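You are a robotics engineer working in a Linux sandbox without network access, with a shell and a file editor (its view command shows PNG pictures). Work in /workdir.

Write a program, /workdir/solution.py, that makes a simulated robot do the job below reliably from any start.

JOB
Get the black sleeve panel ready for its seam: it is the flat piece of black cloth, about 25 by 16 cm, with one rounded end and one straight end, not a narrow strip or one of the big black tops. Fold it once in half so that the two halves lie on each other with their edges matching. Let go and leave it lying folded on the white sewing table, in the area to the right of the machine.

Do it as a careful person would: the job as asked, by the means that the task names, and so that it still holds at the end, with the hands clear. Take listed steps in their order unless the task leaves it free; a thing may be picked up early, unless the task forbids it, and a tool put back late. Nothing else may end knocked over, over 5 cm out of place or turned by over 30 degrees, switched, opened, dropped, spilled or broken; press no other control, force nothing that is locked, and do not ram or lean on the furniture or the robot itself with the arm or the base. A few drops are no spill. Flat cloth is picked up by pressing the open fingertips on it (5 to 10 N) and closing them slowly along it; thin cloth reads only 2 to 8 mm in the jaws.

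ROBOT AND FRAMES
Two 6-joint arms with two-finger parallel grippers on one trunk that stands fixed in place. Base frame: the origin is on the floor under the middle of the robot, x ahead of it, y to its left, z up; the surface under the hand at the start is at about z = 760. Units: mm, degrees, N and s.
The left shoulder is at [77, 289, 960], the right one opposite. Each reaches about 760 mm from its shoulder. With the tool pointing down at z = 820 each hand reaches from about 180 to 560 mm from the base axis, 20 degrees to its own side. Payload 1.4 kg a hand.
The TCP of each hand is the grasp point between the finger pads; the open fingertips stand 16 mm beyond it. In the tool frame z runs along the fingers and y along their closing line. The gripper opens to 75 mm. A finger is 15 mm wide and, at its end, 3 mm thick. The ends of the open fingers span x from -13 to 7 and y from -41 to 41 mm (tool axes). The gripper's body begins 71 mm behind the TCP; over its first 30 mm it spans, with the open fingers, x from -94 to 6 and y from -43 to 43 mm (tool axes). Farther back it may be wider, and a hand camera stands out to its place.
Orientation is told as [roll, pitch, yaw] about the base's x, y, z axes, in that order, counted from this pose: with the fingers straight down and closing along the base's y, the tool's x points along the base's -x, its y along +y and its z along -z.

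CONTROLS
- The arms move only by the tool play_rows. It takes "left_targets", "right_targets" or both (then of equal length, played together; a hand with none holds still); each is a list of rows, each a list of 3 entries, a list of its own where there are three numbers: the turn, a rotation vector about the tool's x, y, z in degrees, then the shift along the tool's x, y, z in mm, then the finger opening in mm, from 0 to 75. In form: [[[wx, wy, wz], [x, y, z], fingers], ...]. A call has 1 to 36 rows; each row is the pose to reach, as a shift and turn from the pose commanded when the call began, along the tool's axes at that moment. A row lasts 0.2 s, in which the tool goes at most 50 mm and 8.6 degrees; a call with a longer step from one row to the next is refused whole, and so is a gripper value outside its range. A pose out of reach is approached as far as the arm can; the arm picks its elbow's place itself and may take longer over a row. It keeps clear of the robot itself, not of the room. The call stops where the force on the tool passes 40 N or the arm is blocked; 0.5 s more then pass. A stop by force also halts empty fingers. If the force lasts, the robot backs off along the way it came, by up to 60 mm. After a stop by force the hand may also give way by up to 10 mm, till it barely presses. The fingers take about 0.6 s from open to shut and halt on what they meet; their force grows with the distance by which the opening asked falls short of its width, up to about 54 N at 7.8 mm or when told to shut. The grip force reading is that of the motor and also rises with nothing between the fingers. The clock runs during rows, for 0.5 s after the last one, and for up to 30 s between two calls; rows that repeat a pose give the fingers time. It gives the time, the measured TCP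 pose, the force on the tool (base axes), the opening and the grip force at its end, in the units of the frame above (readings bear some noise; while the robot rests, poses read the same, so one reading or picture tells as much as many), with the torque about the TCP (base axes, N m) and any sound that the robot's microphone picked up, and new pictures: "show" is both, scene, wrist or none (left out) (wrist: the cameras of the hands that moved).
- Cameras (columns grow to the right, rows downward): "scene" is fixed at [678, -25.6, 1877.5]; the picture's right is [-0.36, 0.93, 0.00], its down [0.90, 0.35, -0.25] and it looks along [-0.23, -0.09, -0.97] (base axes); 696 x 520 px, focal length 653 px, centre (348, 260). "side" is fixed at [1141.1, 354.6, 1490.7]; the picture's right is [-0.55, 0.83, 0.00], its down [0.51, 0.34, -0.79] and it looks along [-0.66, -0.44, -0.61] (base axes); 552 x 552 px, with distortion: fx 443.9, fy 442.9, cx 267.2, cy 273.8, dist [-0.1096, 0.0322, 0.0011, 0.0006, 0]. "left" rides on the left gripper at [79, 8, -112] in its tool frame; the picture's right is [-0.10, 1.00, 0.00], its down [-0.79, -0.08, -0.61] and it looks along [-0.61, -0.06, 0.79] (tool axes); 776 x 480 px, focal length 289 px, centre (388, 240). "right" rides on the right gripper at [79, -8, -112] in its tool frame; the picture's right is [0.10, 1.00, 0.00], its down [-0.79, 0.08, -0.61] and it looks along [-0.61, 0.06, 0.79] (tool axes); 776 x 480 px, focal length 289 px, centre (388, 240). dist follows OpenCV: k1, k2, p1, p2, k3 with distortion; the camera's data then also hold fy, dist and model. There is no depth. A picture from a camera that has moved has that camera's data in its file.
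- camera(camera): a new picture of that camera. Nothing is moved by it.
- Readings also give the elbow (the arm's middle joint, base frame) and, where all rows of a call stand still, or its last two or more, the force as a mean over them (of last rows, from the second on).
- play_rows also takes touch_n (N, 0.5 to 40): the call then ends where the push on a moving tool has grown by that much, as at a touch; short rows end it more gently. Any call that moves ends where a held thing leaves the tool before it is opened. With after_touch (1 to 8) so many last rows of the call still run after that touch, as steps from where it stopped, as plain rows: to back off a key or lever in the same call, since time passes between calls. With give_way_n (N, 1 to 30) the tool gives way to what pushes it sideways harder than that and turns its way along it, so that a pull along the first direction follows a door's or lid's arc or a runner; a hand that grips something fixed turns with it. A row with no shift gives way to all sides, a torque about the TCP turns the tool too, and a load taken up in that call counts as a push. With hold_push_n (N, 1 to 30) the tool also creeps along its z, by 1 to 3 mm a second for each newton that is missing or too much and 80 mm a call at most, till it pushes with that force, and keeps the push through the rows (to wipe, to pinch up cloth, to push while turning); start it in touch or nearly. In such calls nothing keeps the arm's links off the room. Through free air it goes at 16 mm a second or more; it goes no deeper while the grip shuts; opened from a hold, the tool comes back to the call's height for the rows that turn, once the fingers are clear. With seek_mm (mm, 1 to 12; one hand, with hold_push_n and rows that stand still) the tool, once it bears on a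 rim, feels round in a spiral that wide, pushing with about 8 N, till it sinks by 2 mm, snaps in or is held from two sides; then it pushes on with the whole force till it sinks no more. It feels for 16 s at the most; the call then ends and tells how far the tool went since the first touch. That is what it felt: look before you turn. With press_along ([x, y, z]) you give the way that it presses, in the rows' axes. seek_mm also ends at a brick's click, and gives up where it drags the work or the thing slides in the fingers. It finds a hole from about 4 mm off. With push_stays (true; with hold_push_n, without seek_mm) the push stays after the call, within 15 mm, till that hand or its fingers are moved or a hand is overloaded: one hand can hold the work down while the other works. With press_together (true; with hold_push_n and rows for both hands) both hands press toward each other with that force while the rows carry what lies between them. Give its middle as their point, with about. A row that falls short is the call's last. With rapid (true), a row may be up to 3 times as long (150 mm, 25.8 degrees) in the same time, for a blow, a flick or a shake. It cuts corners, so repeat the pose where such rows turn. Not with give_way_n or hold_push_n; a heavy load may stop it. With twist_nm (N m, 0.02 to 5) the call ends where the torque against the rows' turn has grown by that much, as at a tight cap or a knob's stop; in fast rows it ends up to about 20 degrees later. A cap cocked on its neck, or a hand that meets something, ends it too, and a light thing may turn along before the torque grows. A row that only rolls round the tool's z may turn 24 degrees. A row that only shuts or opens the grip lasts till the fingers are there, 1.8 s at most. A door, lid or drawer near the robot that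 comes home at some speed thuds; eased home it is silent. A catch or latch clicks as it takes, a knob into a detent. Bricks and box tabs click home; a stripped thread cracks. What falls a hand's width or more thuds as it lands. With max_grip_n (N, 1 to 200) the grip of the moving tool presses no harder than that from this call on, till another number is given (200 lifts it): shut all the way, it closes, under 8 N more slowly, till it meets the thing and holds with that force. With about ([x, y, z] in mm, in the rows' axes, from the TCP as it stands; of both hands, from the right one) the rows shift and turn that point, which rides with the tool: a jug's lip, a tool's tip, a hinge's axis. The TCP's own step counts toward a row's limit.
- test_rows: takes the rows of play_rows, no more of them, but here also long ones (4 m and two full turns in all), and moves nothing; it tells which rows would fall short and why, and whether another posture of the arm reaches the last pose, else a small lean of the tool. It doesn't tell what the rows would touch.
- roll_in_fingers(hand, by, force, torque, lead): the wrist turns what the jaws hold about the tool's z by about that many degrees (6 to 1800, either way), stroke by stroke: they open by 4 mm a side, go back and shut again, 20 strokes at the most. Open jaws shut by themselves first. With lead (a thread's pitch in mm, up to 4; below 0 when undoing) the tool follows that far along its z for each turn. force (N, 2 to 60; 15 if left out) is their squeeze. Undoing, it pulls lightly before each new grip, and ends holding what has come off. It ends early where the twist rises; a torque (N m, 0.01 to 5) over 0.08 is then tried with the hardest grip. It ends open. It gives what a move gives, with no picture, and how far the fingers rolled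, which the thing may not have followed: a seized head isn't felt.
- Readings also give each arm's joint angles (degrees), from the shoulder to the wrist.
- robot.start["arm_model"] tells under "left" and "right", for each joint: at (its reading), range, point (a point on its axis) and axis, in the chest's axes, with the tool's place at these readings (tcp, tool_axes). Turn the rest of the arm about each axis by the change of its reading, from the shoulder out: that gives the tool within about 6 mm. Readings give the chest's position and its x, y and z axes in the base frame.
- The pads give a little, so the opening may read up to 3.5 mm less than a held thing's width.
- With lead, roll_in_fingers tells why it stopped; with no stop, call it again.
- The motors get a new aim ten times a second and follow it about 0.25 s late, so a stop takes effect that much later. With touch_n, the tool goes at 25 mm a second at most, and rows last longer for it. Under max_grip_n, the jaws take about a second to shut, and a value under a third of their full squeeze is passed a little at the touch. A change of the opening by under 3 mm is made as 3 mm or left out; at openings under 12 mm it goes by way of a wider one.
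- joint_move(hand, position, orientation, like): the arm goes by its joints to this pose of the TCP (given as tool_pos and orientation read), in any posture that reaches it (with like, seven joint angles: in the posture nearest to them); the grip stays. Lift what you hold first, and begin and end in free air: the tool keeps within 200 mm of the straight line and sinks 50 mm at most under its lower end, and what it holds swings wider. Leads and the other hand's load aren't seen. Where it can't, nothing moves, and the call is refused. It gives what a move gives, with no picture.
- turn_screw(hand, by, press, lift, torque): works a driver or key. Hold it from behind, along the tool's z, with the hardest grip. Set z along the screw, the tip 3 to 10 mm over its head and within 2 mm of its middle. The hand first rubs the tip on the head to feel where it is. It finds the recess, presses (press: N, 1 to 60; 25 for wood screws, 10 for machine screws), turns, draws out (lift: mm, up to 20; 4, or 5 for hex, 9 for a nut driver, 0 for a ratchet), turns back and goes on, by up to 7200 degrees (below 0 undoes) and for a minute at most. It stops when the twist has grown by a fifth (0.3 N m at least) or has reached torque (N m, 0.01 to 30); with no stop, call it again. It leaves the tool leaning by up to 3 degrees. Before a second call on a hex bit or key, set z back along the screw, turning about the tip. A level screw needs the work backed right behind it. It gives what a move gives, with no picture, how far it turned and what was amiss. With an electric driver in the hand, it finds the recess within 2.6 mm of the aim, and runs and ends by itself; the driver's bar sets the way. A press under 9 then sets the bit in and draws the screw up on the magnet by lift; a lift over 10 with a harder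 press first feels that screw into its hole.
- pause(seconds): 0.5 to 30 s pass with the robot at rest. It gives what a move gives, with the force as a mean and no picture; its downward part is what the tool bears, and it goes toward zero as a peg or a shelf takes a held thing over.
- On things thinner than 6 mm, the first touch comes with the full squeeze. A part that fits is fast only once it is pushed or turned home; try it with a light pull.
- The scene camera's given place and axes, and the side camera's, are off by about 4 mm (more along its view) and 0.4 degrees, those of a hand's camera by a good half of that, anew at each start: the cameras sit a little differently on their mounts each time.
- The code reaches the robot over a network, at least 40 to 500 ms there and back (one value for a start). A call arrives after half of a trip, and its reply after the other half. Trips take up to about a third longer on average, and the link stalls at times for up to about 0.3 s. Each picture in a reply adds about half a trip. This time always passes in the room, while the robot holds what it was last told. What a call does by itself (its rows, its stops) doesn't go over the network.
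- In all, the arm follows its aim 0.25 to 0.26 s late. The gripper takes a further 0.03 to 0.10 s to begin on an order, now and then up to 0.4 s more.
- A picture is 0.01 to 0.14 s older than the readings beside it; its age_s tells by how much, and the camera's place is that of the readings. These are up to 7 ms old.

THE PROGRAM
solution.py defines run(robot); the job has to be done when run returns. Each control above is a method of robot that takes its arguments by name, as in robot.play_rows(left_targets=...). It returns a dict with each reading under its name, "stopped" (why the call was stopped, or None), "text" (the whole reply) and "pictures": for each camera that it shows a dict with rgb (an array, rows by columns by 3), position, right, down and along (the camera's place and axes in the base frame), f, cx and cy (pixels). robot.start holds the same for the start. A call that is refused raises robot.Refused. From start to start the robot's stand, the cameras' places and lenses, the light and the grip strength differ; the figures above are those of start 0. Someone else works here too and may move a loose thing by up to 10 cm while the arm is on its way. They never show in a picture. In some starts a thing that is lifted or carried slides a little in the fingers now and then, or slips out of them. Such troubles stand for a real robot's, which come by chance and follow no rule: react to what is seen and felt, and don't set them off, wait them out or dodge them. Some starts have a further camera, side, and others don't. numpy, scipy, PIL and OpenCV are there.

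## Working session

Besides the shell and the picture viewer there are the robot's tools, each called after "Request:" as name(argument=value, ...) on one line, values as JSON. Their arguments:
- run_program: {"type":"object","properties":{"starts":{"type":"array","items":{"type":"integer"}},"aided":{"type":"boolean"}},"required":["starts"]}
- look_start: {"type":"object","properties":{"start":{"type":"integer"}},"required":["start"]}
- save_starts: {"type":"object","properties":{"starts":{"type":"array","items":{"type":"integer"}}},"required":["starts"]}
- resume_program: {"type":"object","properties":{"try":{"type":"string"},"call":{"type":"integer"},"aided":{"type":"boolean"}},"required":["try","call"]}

Start 0 reads:
clock: 0.0
left_tool_pos: [321.2, 96.4, 967.5]
left_orientation: [0.3, -0.4, 0.0]
left_wrist_force: [0.5, 0.0, -0.3]
left_torque: [-0.01, -0.01, -0.01]
left_gripper_width: 75.0
left_gripper_force: 0.2
left_joint angles: [33.9, 20.9, 0.0, 82.6, 76.4, 90.5, 33.9]
left_elbow: [155.0, 236.1, 1206.8]
right_tool_pos: [291.8, -161.8, 1021.2]
right_orientation: [0.3, 0.1, -0.2]
right_wrist_force: [0.8, 0.1, -0.1]
right_torque: [0.05, 0.02, -0.01]
right_gripper_width: 75.0
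right_gripper_force: 0.0
right_joint angles: [26.4, 8.6, 0.0, 86.0, 85.4, 89.7, 26.6]
right_elbow: [113.1, -274.0, 1221.2]
chest position: [0.1, 0.0, 959.9]
chest axes: [[1.0, -0.0002, 0.0], [0.0002, 1.0, 0.0], [0.0, 0.0, 1.0]]
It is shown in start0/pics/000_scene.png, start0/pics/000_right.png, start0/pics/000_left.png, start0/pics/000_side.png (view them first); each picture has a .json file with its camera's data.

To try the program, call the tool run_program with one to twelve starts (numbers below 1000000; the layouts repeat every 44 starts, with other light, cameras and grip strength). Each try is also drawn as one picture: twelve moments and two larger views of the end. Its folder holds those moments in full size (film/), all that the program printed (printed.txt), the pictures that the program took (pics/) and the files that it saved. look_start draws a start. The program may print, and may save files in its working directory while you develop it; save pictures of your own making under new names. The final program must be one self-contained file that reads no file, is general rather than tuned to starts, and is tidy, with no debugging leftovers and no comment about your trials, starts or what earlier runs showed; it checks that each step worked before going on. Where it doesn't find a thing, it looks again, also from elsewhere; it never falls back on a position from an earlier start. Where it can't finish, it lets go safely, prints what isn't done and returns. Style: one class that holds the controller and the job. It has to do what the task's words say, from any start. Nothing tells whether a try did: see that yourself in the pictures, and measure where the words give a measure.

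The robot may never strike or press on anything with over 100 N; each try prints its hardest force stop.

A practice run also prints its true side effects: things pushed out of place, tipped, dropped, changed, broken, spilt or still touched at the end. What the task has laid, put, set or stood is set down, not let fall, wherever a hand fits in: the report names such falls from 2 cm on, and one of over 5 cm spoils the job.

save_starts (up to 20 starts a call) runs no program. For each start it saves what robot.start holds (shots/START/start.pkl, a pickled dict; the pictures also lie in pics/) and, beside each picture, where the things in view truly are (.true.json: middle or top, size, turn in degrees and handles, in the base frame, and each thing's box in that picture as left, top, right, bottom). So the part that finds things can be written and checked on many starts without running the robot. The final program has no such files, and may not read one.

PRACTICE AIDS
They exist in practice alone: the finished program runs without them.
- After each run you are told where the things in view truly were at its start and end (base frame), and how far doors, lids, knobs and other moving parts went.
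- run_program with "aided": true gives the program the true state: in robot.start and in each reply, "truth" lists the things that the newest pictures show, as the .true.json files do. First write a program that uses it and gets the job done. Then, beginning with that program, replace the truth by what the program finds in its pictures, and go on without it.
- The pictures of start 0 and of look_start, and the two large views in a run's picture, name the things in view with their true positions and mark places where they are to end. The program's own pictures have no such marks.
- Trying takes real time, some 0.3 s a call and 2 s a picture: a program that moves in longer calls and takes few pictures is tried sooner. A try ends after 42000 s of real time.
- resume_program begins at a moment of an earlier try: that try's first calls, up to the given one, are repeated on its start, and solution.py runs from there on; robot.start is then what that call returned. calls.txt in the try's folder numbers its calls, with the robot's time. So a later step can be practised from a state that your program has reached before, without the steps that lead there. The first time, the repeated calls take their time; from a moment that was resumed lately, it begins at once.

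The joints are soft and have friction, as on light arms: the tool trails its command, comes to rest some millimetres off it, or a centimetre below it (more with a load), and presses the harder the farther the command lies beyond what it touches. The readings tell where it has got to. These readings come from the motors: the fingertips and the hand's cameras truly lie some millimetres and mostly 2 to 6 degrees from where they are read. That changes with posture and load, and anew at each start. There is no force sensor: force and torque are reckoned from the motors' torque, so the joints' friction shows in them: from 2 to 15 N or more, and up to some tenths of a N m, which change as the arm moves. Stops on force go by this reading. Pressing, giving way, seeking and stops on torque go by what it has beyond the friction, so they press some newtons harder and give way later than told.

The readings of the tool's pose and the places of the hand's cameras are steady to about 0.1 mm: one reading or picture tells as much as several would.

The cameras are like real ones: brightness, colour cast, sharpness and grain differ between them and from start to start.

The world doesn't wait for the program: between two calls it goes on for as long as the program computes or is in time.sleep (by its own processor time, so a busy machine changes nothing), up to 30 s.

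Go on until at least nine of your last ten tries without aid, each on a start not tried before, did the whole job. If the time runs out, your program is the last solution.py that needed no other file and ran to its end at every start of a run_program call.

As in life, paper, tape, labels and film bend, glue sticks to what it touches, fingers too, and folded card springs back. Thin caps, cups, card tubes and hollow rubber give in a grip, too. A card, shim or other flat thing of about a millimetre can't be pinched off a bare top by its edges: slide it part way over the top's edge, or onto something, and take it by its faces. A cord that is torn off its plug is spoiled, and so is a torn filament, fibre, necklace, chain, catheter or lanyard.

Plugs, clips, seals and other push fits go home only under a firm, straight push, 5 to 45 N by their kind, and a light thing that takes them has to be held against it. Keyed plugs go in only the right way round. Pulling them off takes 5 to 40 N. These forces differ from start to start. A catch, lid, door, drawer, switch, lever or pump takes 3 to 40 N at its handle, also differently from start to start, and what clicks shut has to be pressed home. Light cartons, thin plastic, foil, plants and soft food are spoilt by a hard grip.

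```bash
cd /workdir; ls -laR . | head -50; cat start0/pics/*.json; nproc; free -g; python3 -V; pip list 2>/dev/null
```

```text
.:
total 16
drwxr-xr-x  4 agent agent 4096 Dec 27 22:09 .
drwxr-xr-x 22 root  root  4096 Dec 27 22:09 ..
drwxr-xr-x  2 agent agent 4096 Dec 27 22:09 pics
drwxr-xr-x  3 agent agent 4096 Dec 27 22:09 start0

./pics:
total 8
drwxr-xr-x 2 agent agent 4096 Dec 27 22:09 .
drwxr-xr-x 4 agent agent 4096 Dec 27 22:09 ..

./start0:
total 12
drwxr-xr-x 3 agent agent 4096 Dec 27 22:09 .
drwxr-xr-x 4 agent agent 4096 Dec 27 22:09 ..
drwxr-xr-x 2 agent agent 4096 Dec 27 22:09 pics

./start0/pics:
total 1884
drwxr-xr-x 2 agent agent   4096 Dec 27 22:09 .
drwxr-xr-x 3 agent agent   4096 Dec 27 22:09 ..
-rw-r--r-- 1 agent agent    196 Jan  1  1970 000_left.json
-rw-r--r-- 1 agent agent 496610 Jan  1  1970 000_left.png
-rw-r--r-- 1 agent agent    195 Jan  1  1970 000_right.json
-rw-r--r-- 1 agent agent 560136 Jan  1  1970 000_right.png
-rw-r--r-- 1 agent agent    196 Jan  1  1970 000_scene.json
-rw-r--r-- 1 agent agent 455345 Jan  1  1970 000_scene.png
-rw-r--r-- 1 agent agent    273 Jan  1  1970 000_side.json
-rw-r--r-- 1 agent agent 384593 Jan  1  1970 000_side.png
{"position": [240.3, 103.8, 1078.6], "right": [0.0971, 0.9952, 0.0066], "down": [0.783, -0.0804, 0.6168], "along": [0.6144, -0.0548, -0.7871], "f": 289.1, "cx": 388.0, "cy": 240.0, "age_s": 0.024}{"position": [212.4, -169.8, 1133.3], "right": [-0.0944, 0.9956, 0.0059], "down": [0.7885, 0.0712, 0.611], "along": [0.6079, 0.0622, -0.7916], "f": 289.1, "cx": 388.0, "cy": 240.0, "age_s": 0.03}{"position": [678.0, -25.6, 1877.5], "right": [-0.3621, 0.9321, 0.0], "down": [0.9021, 0.3504, -0.2518], "along": [-0.2347, -0.0912, -0.9678], "f": 653.2, "cx": 348.0, "cy": 260.0, "age_s": 0.069}{"position": [1141.1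, 354.6, 1490.7], "right": [-0.5544, 0.8323, 0.0], "down": [0.51, 0.3397, -0.7903], "along": [-0.6577, -0.4381, -0.6127], "f": 443.9, "cx": 267.2, "cy": 273.8, "fy": 442.9, "dist": [-0.1096, 0.0322, 0.0011, 0.0006, 0], "model": "radial", "age_s": 0.096}2
               total        used        free      shared  buff/cache   available
Mem:               3           0           3           0           0           3
Swap:              0           0           0
Python 3.13.15
```

View /workdir/start0/pics/000_scene.png

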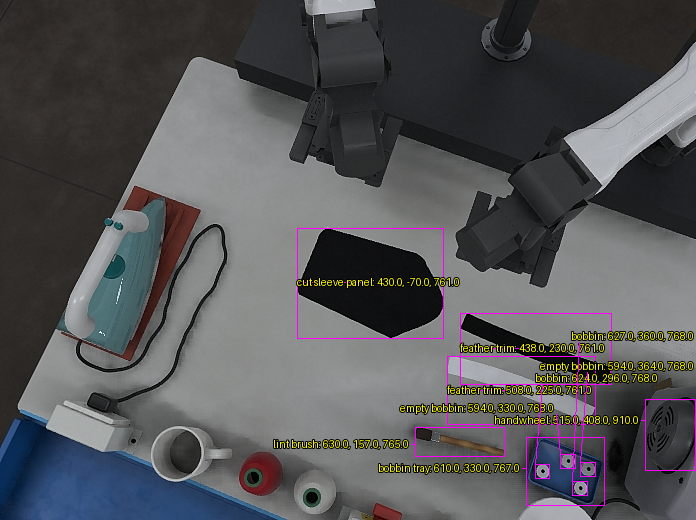

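View /workdir/start0/pics/000_right.png

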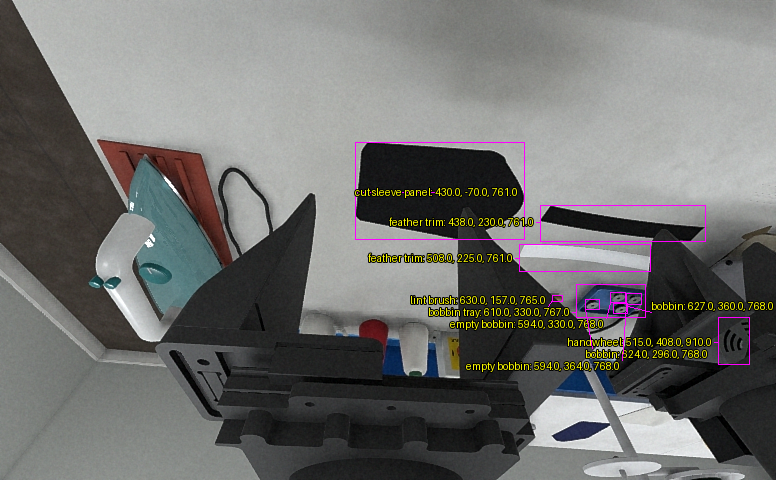

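View /workdir/start0/pics/000_left.png

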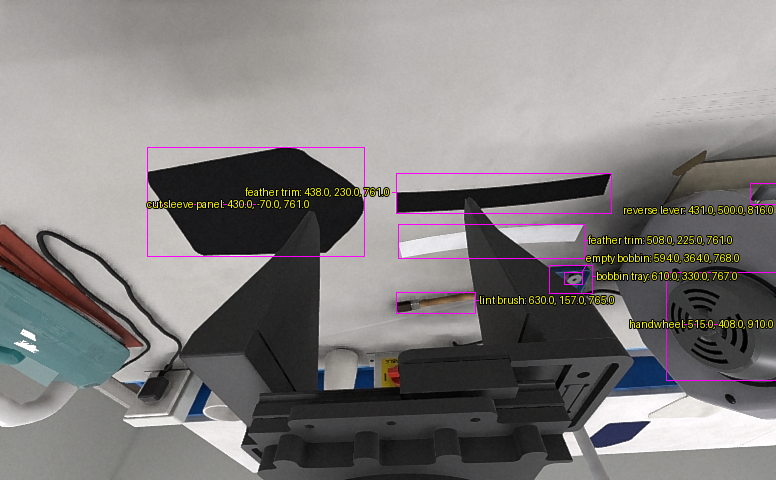

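View /workdir/start0/pics/000_side.png

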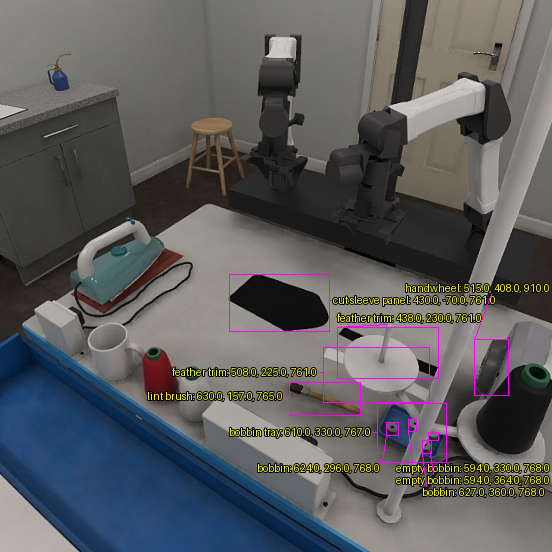

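Request:
save_starts(starts=[0,1,2,3,4,5,6,7,8,9,10,11,12,13,14,15,16,17,18,19])

```text
shots/0: start.pkl, pics/000_scene.true.json, pics/000_right.true.json, pics/000_left.true.json, pics/000_side.true.json
shots/1: start.pkl, pics/000_scene.true.json, pics/000_right.true.json, pics/000_left.true.json, pics/000_side.true.json
shots/2: start.pkl, pics/000_scene.true.json, pics/000_right.true.json, pics/000_left.true.json, pics/000_side.true.json
shots/3: start.pkl, pics/000_scene.true.json, pics/000_right.true.json, pics/000_left.true.json, pics/000_side.true.json
shots/4: start.pkl, pics/000_scene.true.json, pics/000_right.true.json, pics/000_left.true.json, pics/000_side.true.json
shots/5: start.pkl, pics/000_scene.true.json, pics/000_right.true.json, pics/000_left.true.json, pics/000_side.true.json
shots/6: start.pkl, pics/000_scene.true.json, pics/000_right.true.json, pics/000_left.true.json, pics/000_side.true.json
shots/7: start.pkl, pics/000_scene.true.json, pics/000_right.true.json, pics/000_left.true.json, pics/000_side.true.json
shots/8: start.pkl, pics/000_scene.true.json, pics/000_right.true.json, pics/000_left.true.json, pics/000_side.true.json
shots/9: start.pkl, pics/000_scene.true.json, pics/000_right.true.json, pics/000_left.true.json, pics/000_side.true.json
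shots/10: start.pkl, pics/000_scene.true.json, pics/000_right.true.json, pics/000_left.true.json, pics/000_side.true.json
shots/11: start.pkl, pics/000_scene.true.json, pics/000_right.true.json, pics/000_left.true.json, pics/000_side.true.json
shots/12: start.pkl, pics/000_scene.true.json, pics/000_right.true.json, pics/000_left.true.json, pics/000_side.true.json
shots/13: start.pkl, pics/000_scene.true.json, pics/000_right.true.json, pics/000_left.true.json, pics/000_side.true.json
shots/14: start.pkl, pics/000_scene.true.json, pics/000_right.true.json, pics/000_left.true.json, pics/000_side.true.json
shots/15: start.pkl, pics/000_scene.true.json, pics/000_right.true.json, pics/000_left.true.json, pics/000_side.true.json
shots/16: start.pkl, pics/000_scene.true.json, pics/000_right.true.json, pics/000_left.true.json, pics/000_side.true.json
shots/17: start.pkl, pics/000_scene.true.json, pics/000_right.true.json, pics/000_left.true.json, pics/000_side.true.json
shots/18: start.pkl, pics/000_scene.true.json, pics/000_right.true.json, pics/000_left.true.json, pics/000_side.true.json
shots/19: start.pkl, pics/000_scene.true.json, pics/000_right.true.json, pics/000_left.true.json, pics/000_side.true.json
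```

```bash
cd /workdir; ls -R shots/0; cat shots/0/pics/000_scene.true.json; python3 -c "
import pickle
s=pickle.load(open('shots/0/start.pkl','rb'))
for k,v in s.items():
    if k=='pictures':
        for c,p in v.items(): print(c,{kk:(vv if kk!='rgb' else vv.shape) for kk,vv in p.items()})
    else: print(k,':',v)
"
```

```text
shots/0:
pics
start.pkl

shots/0/pics:
000_left.json
000_left.png
000_left.true.json
000_right.json
000_right.png
000_right.true.json
000_scene.json
000_scene.png
000_scene.true.json
000_side.json
000_side.png
000_side.true.json
{"time_s": 0.0, "things": [{"name": "cut sleeve panel", "centre": [430.0, -70.0, 761.0], "corners": [[495.0, -181.0, 761.0], [462.0, 44.0, 761.0], [394.0, 42.0, 761.0], [364.0, -182.0, 761.0]], "top_z": 761.0, "own_corners": [[364.0, -182.0, 761.0], [495.0, -181.0, 761.0], [509.0, -7.0, 761.0], [356.0, 0.0, 761.0]], "lies_open": 1.0, "box": [297, 228, 443, 338]}, {"name": "sewing table wing", "top": [570.0, -70.0, 760.0], "size": [880.0, 340.0], "yaw": -90.0}, {"name": "feather trim", "centre": [438.0, 230.0, 761.0], "corners": [[450.0, 99.0, 761.0], [450.0, 361.0, 761.0], [420.0, 359.0, 761.0], [420.0, 101.0, 761.0]], "top_z": 761.0, "own_corners": [[420.0, 359.0, 761.0], [420.0, 101.0, 761.0], [450.0, 99.0, 761.0], [450.0, 361.0, 761.0]], "lies_open": 1.0, "box": [460, 313, 611, 384]}, {"name": "feather trim", "centre": [508.0, 225.0, 761.0], "corners": [[530.0, 102.0, 761.0], [525.0, 349.0, 761.0], [495.0, 351.0, 761.0], [500.0, 98.0, 761.0]], "top_z": 761.0, "own_corners": [[495.0, 351.0, 761.0], [500.0, 98.0, 761.0], [530.0, 102.0, 761.0], [525.0, 349.0, 761.0]], "lies_open": 1.0, "box": [447, 356, 595, 424]}, {"name": "handwheel", "centre": [515.0, 408.0, 910.0], "handles": [[515.0, 406.0, 910.0]], "moves": "turns",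 "axis": [0.0, -1.0, 0.0], "pivot": [515.0, 410.0, 910.0], "now": 0.0, "shut_open": [0.0, 360.0], "box": [645, 399, 695, 470]}, {"name": "lint brush", "centre": [630.0, 157.0, 765.0], "size": [145.0, 18.0, 11.0], "yaw": -82.0, "tilt": 3, "foot_top_z": [760.0, 771.0], "box": [415, 427, 504, 456]}, {"name": "empty bobbin", "centre": [594.0, 330.0, 768.0], "size": [21.0, 21.0, 9.0], "yaw": -90.0, "tilt": 0, "foot_top_z": [764.0, 773.0], "box": [560, 454, 575, 468]}, {"name": "bobbin", "centre": [624.0, 296.0, 768.0], "size": [21.0, 21.0, 9.0], "yaw": -90.0, "tilt": 0, "foot_top_z": [764.0, 773.0], "box": [535, 464, 549, 478]}, {"name": "bobbin tray", "centre": [610.0, 330.0, 767.0], "size": [110.0, 75.0, 14.0], "yaw": -90.0, "tilt": 0, "foot_top_z": [760.0, 774.0], "box": [526, 437, 604, 505]}, {"name": "empty bobbin", "centre": [594.0, 364.0, 768.0], "size": [21.0, 21.0, 9.0], "yaw": -90.0, "tilt": 0, "foot_top_z": [764.0, 773.0], "box": [580, 462, 595, 476]}, {"name": "reverse lever", "centre": [431.0, 500.0, 816.0], "moves": "turns", "axis": [0.0, -1.0, 0.0], "pivot": [466.0, 482.0, 816.0], "now": -0.0, "shut_open": [0.0, 24.0]}, {"name": "bobbin", "centre": [627.0, 360.0, 768.0], "size": [21.0, 21.0, 9.0], "yaw": -90.0, "tilt": 0, "foot_top_z": [764.0, 773.0], "box": [572, 481, 587, 495]}]}stopped : None
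text : clock: 0.0
left_tool_pos: [321.2, 96.4, 967.5]
left_orientation: [0.3, -0.4, 0.0]
left_wrist_force: [0.5, 0.0, -0.3]
left_torque: [-0.01, -0.01, -0.01]
left_gripper_width: 75.0
left_gripper_force: 0.2
left_joint angles: [33.9, 20.9, 0.0, 82.6, 76.4, 90.5, 33.9]
left_elbow: [155.0, 236.1, 1206.8]
right_tool_pos: [291.8, -161.8, 1021.2]
right_orientation: [0.3, 0.1, -0.2]
right_wrist_force: [0.8, 0.1, -0.1]
right_torque: [0.05, 0.02, -0.01]
right_gripper_width: 75.0
right_gripper_force: 0.0
right_joint angles: [26.4, 8.6, 0.0, 86.0, 85.4, 89.7, 26.6]
right_elbow: [113.1, -274.0, 1221.2]
chest position: [0.1, 0.0, 959.9]
chest axes: [[1.0, -0.0002, 0.0], [0.0002, 1.0, 0.0], [0.0, 0.0, 1.0]]
clock : 0.0
left_tool_pos : [321.2, 96.4, 967.5]
left_orientation : [0.3, -0.4, 0.0]
left_wrist_force : [0.5, 0.0, -0.3]
left_torque : [-0.01, -0.01, -0.01]
left_gripper_width : 75.0
left_gripper_force : 0.2
left_joint angles : [33.9, 20.9, 0.0, 82.6, 76.4, 90.5, 33.9]
left_elbow : [155.0, 236.1, 1206.8]
right_tool_pos : [291.8, -161.8, 1021.2]
right_orientation : [0.3, 0.1, -0.2]
right_wrist_force : [0.8, 0.1, -0.1]
right_torque : [0.05, 0.02, -0.01]
right_gripper_width : 75.0
right_gripper_force : 0.0
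right_joint angles : [26.4, 8.6, 0.0, 86.0, 85.4, 89.7, 26.6]
right_elbow : [113.1, -274.0, 1221.2]
chest position : [0.1, 0.0, 959.9]
chest axes : [[1.0, -0.0002, 0.0], [0.0002, 1.0, 0.0], [0.0, 0.0, 1.0]]
scene {'position': array([ 678. ,  -25.6, 1877.5]), 'right': array([-0.3621,  0.9321,  0.    ]), 'down': array([ 0.9021,  0.3504, -0.2518]), 'along': array([-0.2347, -0.0912, -0.9678]), 'f': 653.2, 'cx': 348.0, 'cy': 260.0, 'age_s': 0.069, 'rgb': (520, 696, 3)}
right {'position': array([ 212.4, -169.8, 1133.3]), 'right': array([-0.0944,  0.9956,  0.0059]), 'down': array([0.7885, 0.0712, 0.611 ]), 'along': array([ 0.6079,  0.0622, -0.7916]), 'f': 289.1, 'cx': 388.0, 'cy': 240.0, 'age_s': 0.03, 'rgb': (480, 776, 3)}
left {'position': array([ 240.3,  103.8, 1078.6]), 'right': array([0.0971, 0.9952, 0.0066]), 'down': array([ 0.783 , -0.0804,  0.6168]), 'along': array([ 0.6144, -0.0548, -0.7871]), 'f': 289.1, 'cx': 388.0, 'cy': 240.0, 'age_s': 0.024, 'rgb': (480, 776, 3)}
side {'position': array([1141.1,  354.6, 1490.7]), 'right': array([-0.5544,  0.8323,  0.    ]), 'down': array([ 0.51  ,  0.3397, -0.7903]), 'along': array([-0.6577, -0.4381, -0.6127]), 'f': 443.9, 'cx': 267.2, 'cy': 273.8, 'fy': 442.9, 'dist': array([-0.1096,  0.0322,  0.0011,  0.0006,  0.    ]), 'model': 'radial', 'age_s': 0.096, 'rgb': (552, 552, 3)}
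arm_model : {'left': {'at': [33.89, 20.85, 0.0, 82.59, 76.42, 90.45, 33.89], 'range': [[-148.0, 173.0], [-88.0, 118.0], [0.0, 0.0], [2.0, 175.0], [-88.0, 88.0], [2.0, 178.0], [-118.0, 118.0]], 'point': [[60.0, 300.0, -40.9], [76.6, 288.8, 0.0], [76.6, 288.8, 0.0], [154.6, 236.4, 246.7], [364.0, 95.8, 248.1], [396.9, 73.7, 174.2], [364.4, 95.9, 138.8]], 'axis': [[0.0, 0.0, -1.0], [0.5576, 0.8301, 0.0], [0.0, 0.0, 0.0], [0.5576, 0.8301, 0.0], [0.5576, 0.8301, 0.0], [0.8301, -0.5576, 0.0024], [-0.0064, -0.0052, 1.0]], 'slides': [False, False, False, False, False, False, False], 'tcp': [321.2, 96.6, 7.5], 'tool_axes': [[-1.0, 0.0, -0.0064], [-0.0001, 1.0, 0.0052], [0.0064, 0.0052, -1.0]]}, 'right': {'at': [26.44, 8.59, 0.0, 86.0, 85.39, 89.71, 26.63], 'range': [[-148.0, 173.0], [-88.0, 118.0], [0.0, 0.0], [2.0, 175.0], [-88.0, 88.0], [2.0, 178.0], [-118.0, 118.0]], 'point': [[60.0, -300.0, -40.9], [77.9, -291.1, 0.0], [77.9, -291.1, 0.0], [113.2, -273.5, 261.0], [336.2, -162.6, 301.2], [371.6, -145.0, 227.2], [336.1, -162.5, 191.9]], 'axis': [[0.0, 0.0, 1.0], [-0.4453, 0.8954, 0.0], [0.0, 0.0, 0.0], [-0.4453, 0.8954, 0.0], [-0.4453, 0.8954, 0.0], [-0.8954, -0.4453, -0.0002], [-0.0021, 0.0046, -1.0]], 'slides': [False, False, False, False, False, False, False], 'tcp': [291.9, -161.7, 61.0], 'tool_axes': [[-1.0, 0.0033, 0.0021], [0.0033, 1.0, 0.0046], [-0.0021, 0.0046, -1.0]]}}
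```

Request:
save_starts(starts=[20,21,22,23,24,25,26,27,28,29,30,31])

```text
shots/20: start.pkl, pics/000_scene.true.json, pics/000_right.true.json, pics/000_left.true.json, pics/000_side.true.json
shots/21: start.pkl, pics/000_scene.true.json, pics/000_right.true.json, pics/000_left.true.json, pics/000_side.true.json
shots/22: start.pkl, pics/000_scene.true.json, pics/000_right.true.json, pics/000_left.true.json, pics/000_side.true.json
shots/23: start.pkl, pics/000_scene.true.json, pics/000_right.true.json, pics/000_left.true.json, pics/000_side.true.json
shots/24: start.pkl, pics/000_scene.true.json, pics/000_right.true.json, pics/000_left.true.json, pics/000_side.true.json
shots/25: start.pkl, pics/000_scene.true.json, pics/000_right.true.json, pics/000_left.true.json, pics/000_side.true.json
shots/26: start.pkl, pics/000_scene.true.json, pics/000_right.true.json, pics/000_left.true.json, pics/000_side.true.json
shots/27: start.pkl, pics/000_scene.true.json, pics/000_right.true.json, pics/000_left.true.json, pics/000_side.true.json
shots/28: start.pkl, pics/000_scene.true.json, pics/000_right.true.json, pics/000_left.true.json, pics/000_side.true.json
shots/29: start.pkl, pics/000_scene.true.json, pics/000_right.true.json, pics/000_left.true.json, pics/000_side.true.json
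shots/30: start.pkl, pics/000_scene.true.json, pics/000_right.true.json, pics/000_left.true.json, pics/000_side.true.json
shots/31: start.pkl, pics/000_scene.true.json, pics/000_right.true.json, pics/000_left.true.json, pics/000_side.true.json
```

```bash
cd /workdir; mkdir -p dev; cat > dev/ov.py <<'E'
import pickle,json,numpy as np,cv2
ims=[]
for i in range(32):
    s=pickle.load(open(f'shots/{i}/start.pkl','rb'))
    t=json.load(open(f'shots/{i}/pics/000_scene.true.json'))
    p=[x for x in t['things'] if 'sleeve' in x['name']]
    w=[x for x in t['things'] if 'wing' in x['name']]
    print(i,p[0]['centre'] if p else None,p[0]['own_corners'] if p else None, w[0]['top'] if w else None, w[0]['yaw'] if w else None, s['left_tool_pos'],s['right_tool_pos'],np.round(s['pictures']['scene']['position']),s['pictures']['scene']['rgb'].shape, s['pictures']['right']['rgb'].shape,s['pictures']['right']['f'], 'dist' in s['pictures']['scene'],'dist' in s['pictures']['right'])
    im=cv2.resize(s['pictures']['scene']['rgb'],(464,346))
    cv2.putText(im,str(i),(5,25),0,0.9,(255,255,0),2)
    ims.append(im)
for k in range(2):
    g=np.vstack([np.hstack(ims[k*16+r*4:k*16+r*4+4]) for r in range(4)])
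    cv2.imwrite(f'dev/ov{k}.png',g[...,::-1])
E
python3 dev/ov.py
```

```text
0 [430.0, -70.0, 761.0] [[364.0, -182.0, 761.0], [495.0, -181.0, 761.0], [509.0, -7.0, 761.0], [356.0, 0.0, 761.0]] [570.0, -70.0, 760.0] -90.0 [321.2, 96.4, 967.5] [291.8, -161.8, 1021.2] [ 678.  -26. 1878.] (520, 696, 3) (480, 776, 3) 289.1 False False
1 [480.0, -20.0, 761.0] [[414.0, -132.0, 761.0], [545.0, -131.0, 761.0], [559.0, 43.0, 761.0], [406.0, 50.0, 761.0]] [620.0, -20.0, 760.0] -90.0 [297.7, 147.9, 1007.6] [317.0, -103.1, 944.9] [ 750. -499. 2142.] (520, 696, 3) (480, 776, 3) 289.1 False False
2 [430.0, -20.0, 761.0] [[364.0, -132.0, 761.0], [495.0, -131.0, 761.0], [509.0, 43.0, 761.0], [356.0, 50.0, 761.0]] [570.0, -20.0, 760.0] -90.0 [340.7, 201.5, 920.8] [359.1, -164.2, 920.9] [ 177.  192. 1841.] (520, 696, 3) (480, 776, 3) 289.1 False False
3 [430.0, -70.0, 761.0] [[364.0, -182.0, 761.0], [495.0, -181.0, 761.0], [509.0, -7.0, 761.0], [356.0, 0.0, 761.0]] [570.0, -70.0, 760.0] -90.0 [265.9, 67.9, 970.5] [403.8, -224.2, 920.3] [ 181. -335. 2198.] (520, 696, 3) (480, 776, 3) 289.1 False False
4 [480.0, -20.0, 761.0] [[414.0, -132.0, 761.0], [545.0, -131.0, 761.0], [559.0, 43.0, 761.0], [406.0, 51.0, 761.0]] [620.0, -20.0, 760.0] -90.0 [305.3, 133.6, 994.5] [320.7, -91.0, 922.0] [ 804.  -42. 1858.] (520, 696, 3) (480, 776, 3) 289.1 False False
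5 [430.0, -20.0, 761.0] [[364.0, -132.0, 761.0], [495.0, -131.0, 761.0], [509.0, 43.0, 761.0], [356.0, 50.0, 761.0]] [570.0, -20.0, 760.0] -90.0 [341.2, 199.3, 920.6] [364.9, -148.3, 943.5] [ 173.  258. 1821.] (520, 696, 3) (480, 776, 3) 289.1 False False
6 [430.0, -70.0, 761.0] [[364.0, -182.0, 761.0], [495.0, -181.0, 761.0], [509.0, -7.0, 761.0], [356.0, 0.0, 761.0]] [570.0, -70.0, 760.0] -90.0 [309.7, 128.6, 984.8] [392.1, -203.9, 920.6] [ 222.   40. 1870.] (520, 696, 3) (480, 776, 3) 289.1 False False
7 [480.0, -20.0, 761.0] [[414.0, -132.0, 761.0], [545.0, -131.0, 761.0], [559.0, 43.0, 761.0], [406.0, 51.0, 761.0]] [620.0, -20.0, 760.0] -90.0 [307.5, 131.2, 952.3] [257.8, -87.7, 1001.2] [ 481. -191. 1889.] (520, 696, 3) (480, 776, 3) 289.1 False False
8 [430.0, -20.0, 761.0] [[364.0, -132.0, 761.0], [495.0, -131.0, 761.0], [509.0, 43.0, 761.0], [356.0, 50.0, 761.0]] [570.0, -20.0, 760.0] -90.0 [370.0, 206.5, 967.1] [260.2, -81.6, 1001.2] [ 414.  158. 1887.] (520, 696, 3) (480, 776, 3) 289.1 False False
9 [430.0, -70.0, 761.0] [[364.0, -182.0, 761.0], [495.0, -181.0, 761.0], [509.0, -7.0, 761.0], [356.0, 0.0, 761.0]] [570.0, -70.0, 760.0] -90.0 [319.7, 94.4, 921.8] [409.5, -216.5, 920.9] [ 746.   63. 1851.] (520, 696, 3) (480, 776, 3) 289.1 False False
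10 [480.0, -20.0, 761.0] [[414.0, -132.0, 761.0], [545.0, -131.0, 761.0], [559.0, 43.0, 761.0], [406.0, 50.0, 761.0]] [620.0, -20.0, 760.0] -90.0 [289.2, 168.1, 1020.5] [310.6, -123.3, 998.5] [ 763. -271. 1836.] (520, 696, 3) (480, 776, 3) 289.1 False False
11 [430.0, -20.0, 761.0] [[364.0, -132.0, 761.0], [495.0, -131.0, 761.0], [509.0, 43.0, 761.0], [356.0, 50.0, 761.0]] [570.0, -20.0, 760.0] -90.0 [308.7, 131.7, 981.6] [365.3, -149.9, 921.3] [ 245.  -50. 1881.] (520, 696, 3) (480, 776, 3) 289.1 False False
12 [430.0, -70.0, 761.0] [[364.0, -182.0, 761.0], [495.0, -181.0, 761.0], [509.0, -7.0, 761.0], [356.0, 0.0, 761.0]] [570.0, -70.0, 760.0] -90.0 [364.8, 145.6, 921.1] [305.9, -130.1, 1005.8] [ 818.   66. 1825.] (520, 696, 3) (480, 776, 3) 289.1 False False
13 [480.0, -20.0, 761.0] [[414.0, -132.0, 761.0], [545.0, -131.0, 761.0], [559.0, 43.0, 761.0], [406.0, 50.0, 761.0]] [620.0, -20.0, 760.0] -90.0 [297.4, 152.3, 996.6] [354.8, -173.1, 921.0] [ 532.  354. 1831.] (520, 696, 3) (480, 776, 3) 289.1 False False
14 [430.0, -20.0, 761.0] [[364.0, -132.0, 761.0], [495.0, -131.0, 761.0], [509.0, 43.0, 761.0], [356.0, 50.0, 761.0]] [570.0, -20.0, 760.0] -90.0 [307.6, 133.3, 996.1] [311.8, -116.6, 995.9] [ 779.    6. 1849.] (520, 696, 3) (480, 776, 3) 289.1 False False
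15 [430.0, -70.0, 761.0] [[364.0, -182.0, 761.0], [495.0, -181.0, 761.0], [509.0, -7.0, 761.0], [356.0, 1.0, 761.0]] [570.0, -70.0, 760.0] -90.0 [258.4, 89.0, 993.0] [372.8, -231.5, 952.9] [ 429.  158. 1877.] (520, 696, 3) (480, 776, 3) 289.1 False False
16 [480.0, -20.0, 761.0] [[414.0, -132.0, 761.0], [545.0, -131.0, 761.0], [559.0, 43.0, 761.0], [406.0, 51.0, 761.0]] [620.0, -20.0, 760.0] -90.0 [395.3, 179.5, 921.5] [257.0, -90.2, 1012.6] [ 311.  103. 1877.] (520, 696, 3) (480, 776, 3) 289.1 False False
17 [430.0, -20.0, 761.0] [[364.0, -132.0, 761.0], [495.0, -131.0, 761.0], [509.0, 43.0, 761.0], [356.0, 50.0, 761.0]] [570.0, -20.0, 760.0] -90.0 [358.8, 164.7, 941.5] [366.9, -137.3, 921.1] [ 207.   12. 2231.] (520, 696, 3) (480, 776, 3) 289.1 False False
18 [430.0, -70.0, 761.0] [[364.0, -182.0, 761.0], [495.0, -181.0, 761.0], [509.0, -7.0, 761.0], [356.0, 0.0, 761.0]] [570.0, -70.0, 760.0] -90.0 [319.0, 94.3, 950.0] [393.6, -182.2, 920.9] [ 752. -202. 1849.] (520, 696, 3) (480, 776, 3) 289.1 False False
19 [480.0, -20.0, 761.0] [[414.0, -132.0, 761.0], [545.0, -131.0, 761.0], [559.0, 43.0, 761.0], [406.0, 50.0, 761.0]] [620.0, -20.0, 760.0] -90.0 [362.2, 160.6, 921.5] [370.0, -132.9, 920.7] [ 688.  275. 1842.] (520, 696, 3) (480, 776, 3) 289.1 False False
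20 [430.0, -20.0, 761.0] [[364.0, -132.0, 761.0], [495.0, -131.0, 761.0], [509.0, 43.0, 761.0], [356.0, 50.0, 761.0]] [570.0, -20.0, 760.0] -90.0 [311.0, 123.3, 989.7] [304.5, -131.5, 991.5] [ 588. -202. 1878.] (520, 696, 3) (480, 776, 3) 289.1 False False
21 [430.0, -70.0, 761.0] [[364.0, -182.0, 761.0], [495.0, -181.0, 761.0], [509.0, -7.0, 761.0], [356.0, 0.0, 761.0]] [570.0, -70.0, 760.0] -90.0 [321.6, 94.8, 920.8] [340.1, -200.3, 920.2] [ 683. -199. 1868.] (520, 696, 3) (480, 776, 3) 289.1 False False
22 [480.0, -20.0, 761.0] [[414.0, -132.0, 761.0], [545.0, -131.0, 761.0], [559.0, 43.0, 761.0], [406.0, 50.0, 761.0]] [620.0, -20.0, 760.0] -90.0 [303.6, 140.5, 1017.0] [312.0, -114.8, 992.6] [ 675. -140. 1882.] (520, 696, 3) (480, 776, 3) 289.1 False False
23 [430.0, -20.0, 761.0] [[364.0, -132.0, 761.0], [495.0, -131.0, 761.0], [509.0, 43.0, 761.0], [356.0, 51.0, 761.0]] [570.0, -20.0, 760.0] -90.0 [311.7, 120.2, 982.8] [251.7, -104.6, 1013.9] [ 678.  -36. 1879.] (520, 696, 3) (480, 776, 3) 289.1 False False
24 [430.0, -70.0, 761.0] [[364.0, -182.0, 761.0], [495.0, -181.0, 761.0], [509.0, -7.0, 761.0], [356.0, 0.0, 761.0]] [570.0, -70.0, 760.0] -90.0 [365.8, 151.1, 921.3] [309.5, -125.7, 977.1] [ 581.  -48. 1896.] (520, 696, 3) (480, 776, 3) 289.1 False False
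25 [480.0, -20.0, 761.0] [[414.0, -132.0, 761.0], [545.0, -131.0, 761.0], [559.0, 43.0, 761.0], [406.0, 50.0, 761.0]] [620.0, -20.0, 760.0] -90.0 [349.0, 186.6, 921.0] [301.6, -141.7, 971.0] [ 635. -381. 1827.] (520, 696, 3) (480, 776, 3) 289.1 False False
26 [430.0, -20.0, 761.0] [[364.0, -132.0, 761.0], [495.0, -131.0, 761.0], [509.0, 43.0, 761.0], [356.0, 50.0, 761.0]] [570.0, -20.0, 760.0] -90.0 [298.4, 149.2, 1010.0] [320.5, -96.8, 948.5] [ 702.  177. 1853.] (520, 696, 3) (480, 776, 3) 289.1 False False
27 [430.0, -70.0, 761.0] [[364.0, -182.0, 761.0], [495.0, -181.0, 761.0], [509.0, -7.0, 761.0], [356.0, 0.0, 761.0]] [570.0, -70.0, 760.0] -90.0 [363.3, 155.4, 949.4] [400.6, -227.2, 920.6] [ 225.  184. 1843.] (520, 696, 3) (480, 776, 3) 289.1 False False
28 [480.0, -20.0, 761.0] [[414.0, -132.0, 761.0], [545.0, -131.0, 761.0], [559.0, 43.0, 761.0], [406.0, 51.0, 761.0]] [620.0, -20.0, 760.0] -90.0 [364.5, 147.7, 942.6] [317.1, -94.5, 964.7] [ 735. -498. 2145.] (520, 696, 3) (480, 776, 3) 289.1 False False
29 [430.0, -20.0, 761.0] [[364.0, -132.0, 761.0], [495.0, -131.0, 761.0], [509.0, 43.0, 761.0], [356.0, 50.0, 761.0]] [570.0, -20.0, 760.0] -90.0 [366.3, 150.8, 921.6] [295.9, -153.3, 998.4] [ 189.  -44. 2227.] (520, 696, 3) (480, 776, 3) 289.1 False False
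30 [430.0, -70.0, 761.0] [[364.0, -182.0, 761.0], [495.0, -181.0, 761.0], [509.0, -7.0, 761.0], [356.0, 0.0, 761.0]] [570.0, -70.0, 760.0] -90.0 [252.5, 99.1, 1009.8] [303.5, -137.4, 1014.9] [ 618. -315. 1859.] (520, 696, 3) (480, 776, 3) 289.1 False False
31 [480.0, -20.0, 761.0] [[414.0, -132.0, 761.0], [545.0, -131.0, 761.0], [559.0, 43.0, 761.0], [406.0, 51.0, 761.0]] [620.0, -20.0, 760.0] -90.0 [344.8, 195.2, 965.9] [256.6, -92.4, 1001.5] [ 766. -324. 1819.] (520, 696, 3) (480, 776, 3) 289.1 False False
```

View /workdir/dev/ov0.png

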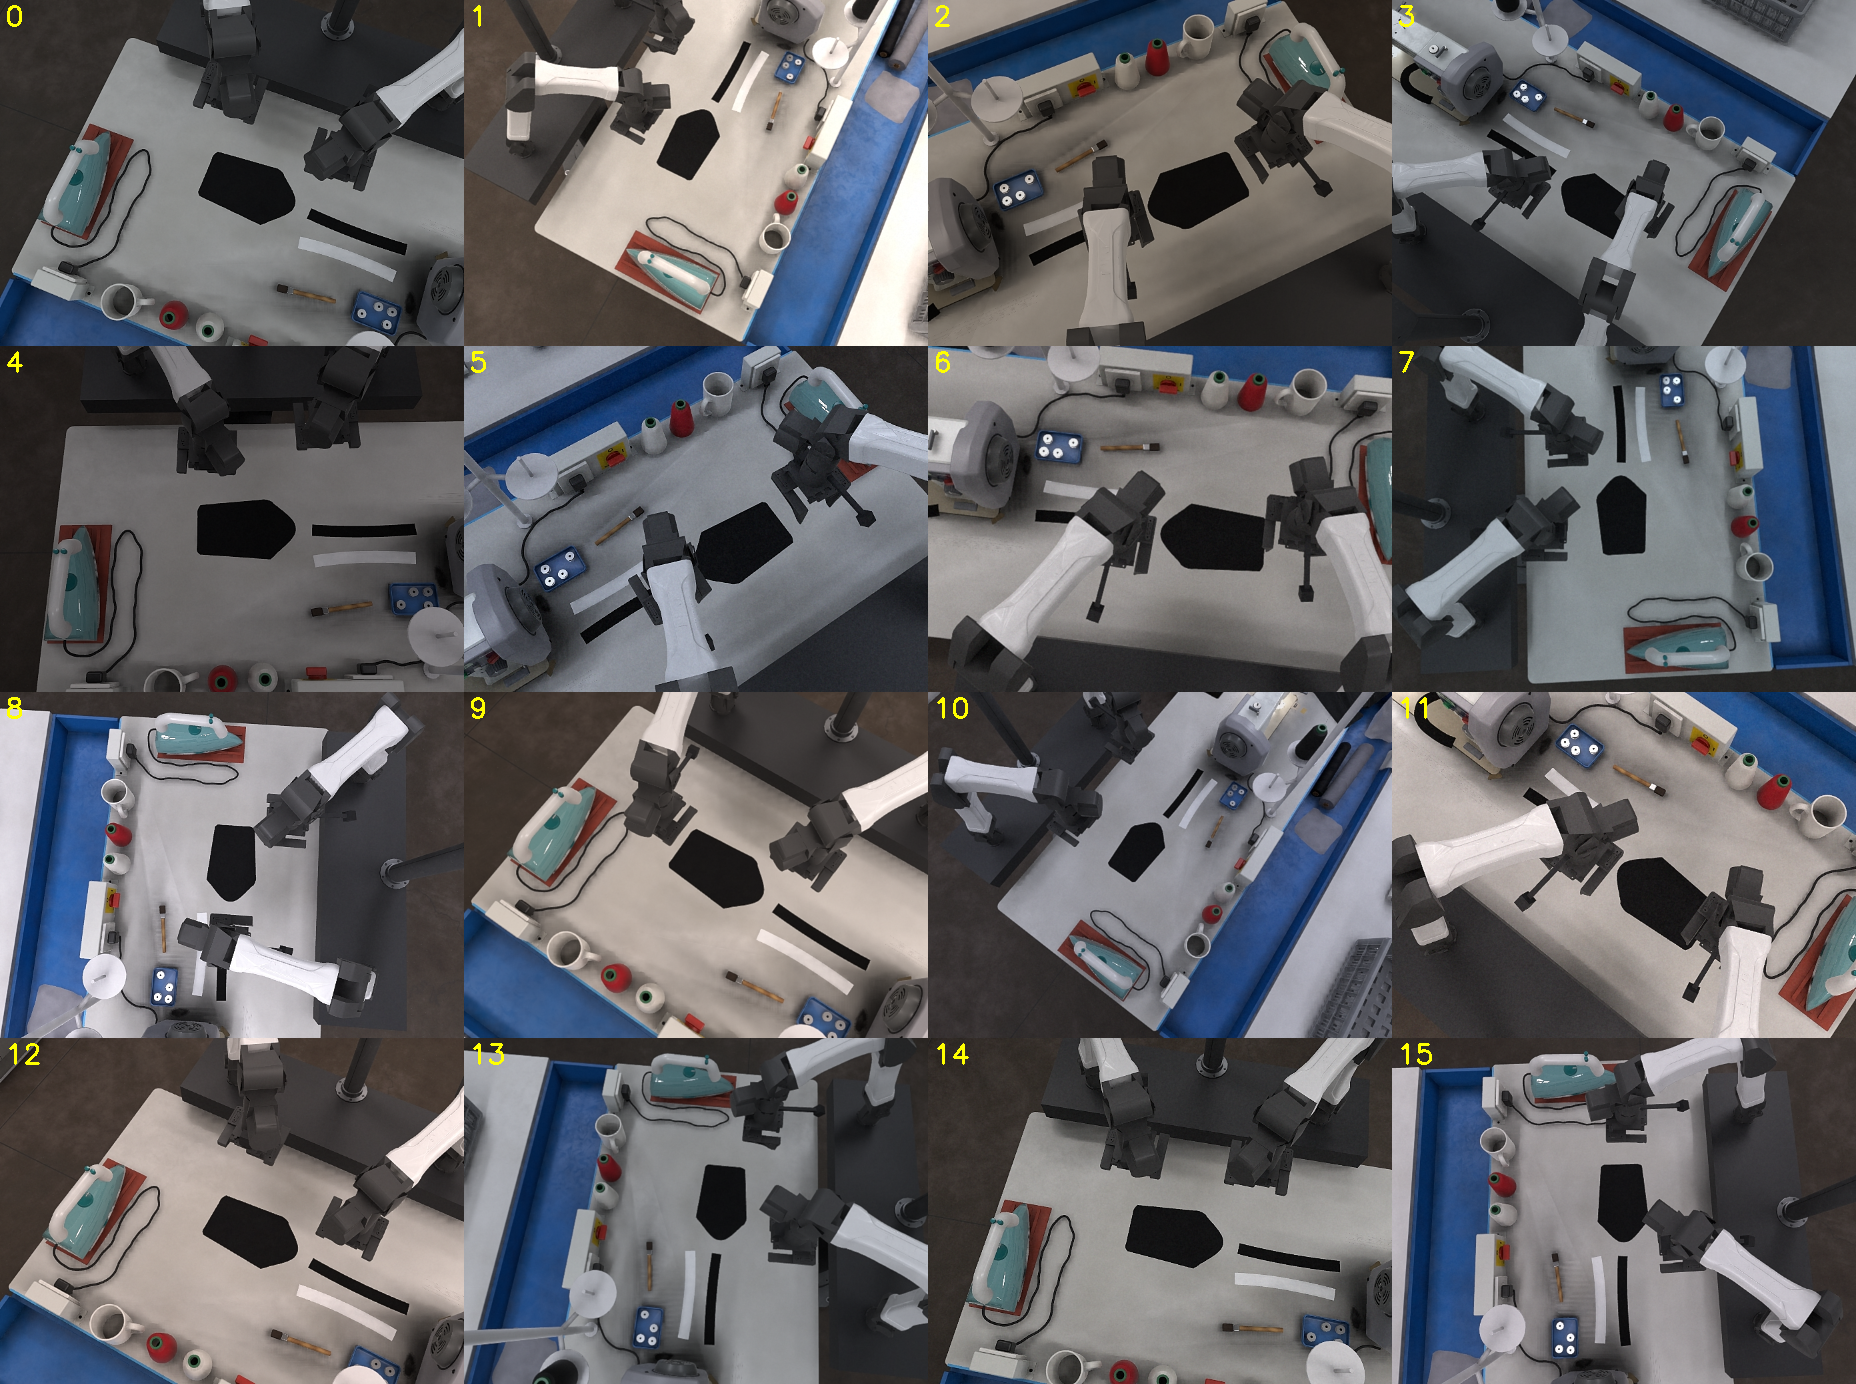

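```bash
cd /workdir; cat > dev/util.py <<'E'
import pickle,json,numpy as np,cv2
def project(cam,P):
    d=np.asarray(P,float)-np.asarray(cam['position'])
    z=d@np.asarray(cam['along']); x=d@np.asarray(cam['right'])/z; y=d@np.asarray(cam['down'])/z
    if 'dist' in cam:
        k1,k2,p1,p2,k3=cam['dist']; r2=x*x+y*y; g=1+k1*r2+k2*r2**2+k3*r2**3
        x,y=x*g+2*p1*x*y+p2*(r2+2*x*x), y*g+p1*(r2+2*y*y)+2*p2*x*y
    return np.stack([cam['cx']+cam['f']*x,cam['cy']+cam.get('fy',cam['f'])*y],-1)
def rectify(cam,x0,x1,y0,y1,s=2,z=761):
    X,Y=np.meshgrid(np.arange(x1,x0,-1/s),np.arange(y1,y0,-1/s),indexing='ij')
    uv=project(cam,np.stack([X,Y,np.full_like(X,z)],-1)).astype(np.float32)
    return cv2.remap(cam['rgb'],uv[...,0]-.5,uv[...,1]-.5,cv2.INTER_CUBIC)
def loadpic(p):
    c=json.load(open(p.replace('.png','.json'))); c['rgb']=cv2.imread(p)[...,::-1].copy(); return c
E
cat > dev/r.py <<'E'
from util import *
out=[]
for i in (0,9):
    s=pickle.load(open(f'../shots/{i}/start.pkl','rb'))
    t=json.load(open(f'../shots/{i}/pics/000_scene.true.json'))['things'][0]
    row=[]
    for c in ('scene','right','left'):
        im=rectify(s['pictures'][c],300,560,-240,100,s=1.7)
        for p in t['own_corners']+t['corners']:
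            cv2.circle(im,(int((100-p[1])*1.7),int((560-p[0])*1.7)),3,(255,0,0),-1)
        row.append(im)
    out.append(np.hstack(row))
cv2.imwrite('r.png',np.vstack(out)[...,::-1])
for i in range(32):
    s=pickle.load(open(f'../shots/{i}/start.pkl','rb'))
    print(i,{k:(round(v['f']),v['rgb'].shape[:2],v.get('model')) for k,v in s['pictures'].items()}, np.round(s['pictures']['side']['position']) if 'side' in s['pictures'] else None)
E
cd dev; python3 r.py | head -12
```

```text
0 {'scene': (653, (520, 696), None), 'right': (289, (480, 776), None), 'left': (289, (480, 776), None), 'side': (444, (552, 552), 'radial')} [1141.  355. 1491.]
1 {'scene': (681, (520, 696), None), 'right': (289, (480, 776), None), 'left': (289, (480, 776), None), 'side': (456, (552, 552), 'radial')} [1051.  211. 1708.]
2 {'scene': (684, (520, 696), None), 'right': (289, (480, 776), None), 'left': (289, (480, 776), None), 'side': (525, (552, 552), 'radial')} [1130. -550. 1412.]
3 {'scene': (714, (520, 696), None), 'right': (289, (480, 776), None), 'left': (289, (480, 776), None), 'side': (628, (552, 552), 'radial')} [ 541.  626. 1614.]
4 {'scene': (679, (520, 696), None), 'right': (289, (480, 776), None), 'left': (289, (480, 776), None), 'side': (667, (552, 552), 'radial')} [  76. 1073. 1564.]
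5 {'scene': (691, (520, 696), None), 'right': (289, (480, 776), None), 'left': (289, (480, 776), None), 'side': (454, (552, 552), 'radial')} [1206.  -20. 1562.]
6 {'scene': (714, (520, 696), None), 'right': (289, (480, 776), None), 'left': (289, (480, 776), None), 'side': (652, (552, 552), 'radial')} [1217. -659. 1848.]
7 {'scene': (554, (520, 696), None), 'right': (289, (480, 776), None), 'left': (289, (480, 776), None), 'side': (483, (552, 552), 'radial')} [1311. -176. 1470.]
8 {'scene': (532, (520, 696), None), 'right': (289, (480, 776), None), 'left': (289, (480, 776), None), 'side': (447, (552, 552), 'radial')} [1053.  204. 1672.]
9 {'scene': (668, (520, 696), None), 'right': (289, (480, 776), None), 'left': (289, (480, 776), None), 'side': (551, (552, 552), 'radial')} [1200. -485. 1421.]
10 {'scene': (446, (520, 696), None), 'right': (289, (480, 776), None), 'left': (289, (480, 776), None), 'side': (526, (552, 552), 'radial')} [ 421. -856. 1441.]
11 {'scene': (714, (520, 696), None), 'right': (289, (480, 776), None), 'left': (289, (480, 776), None), 'side': (660, (552, 552), 'radial')} [1591. -318. 1564.]
```

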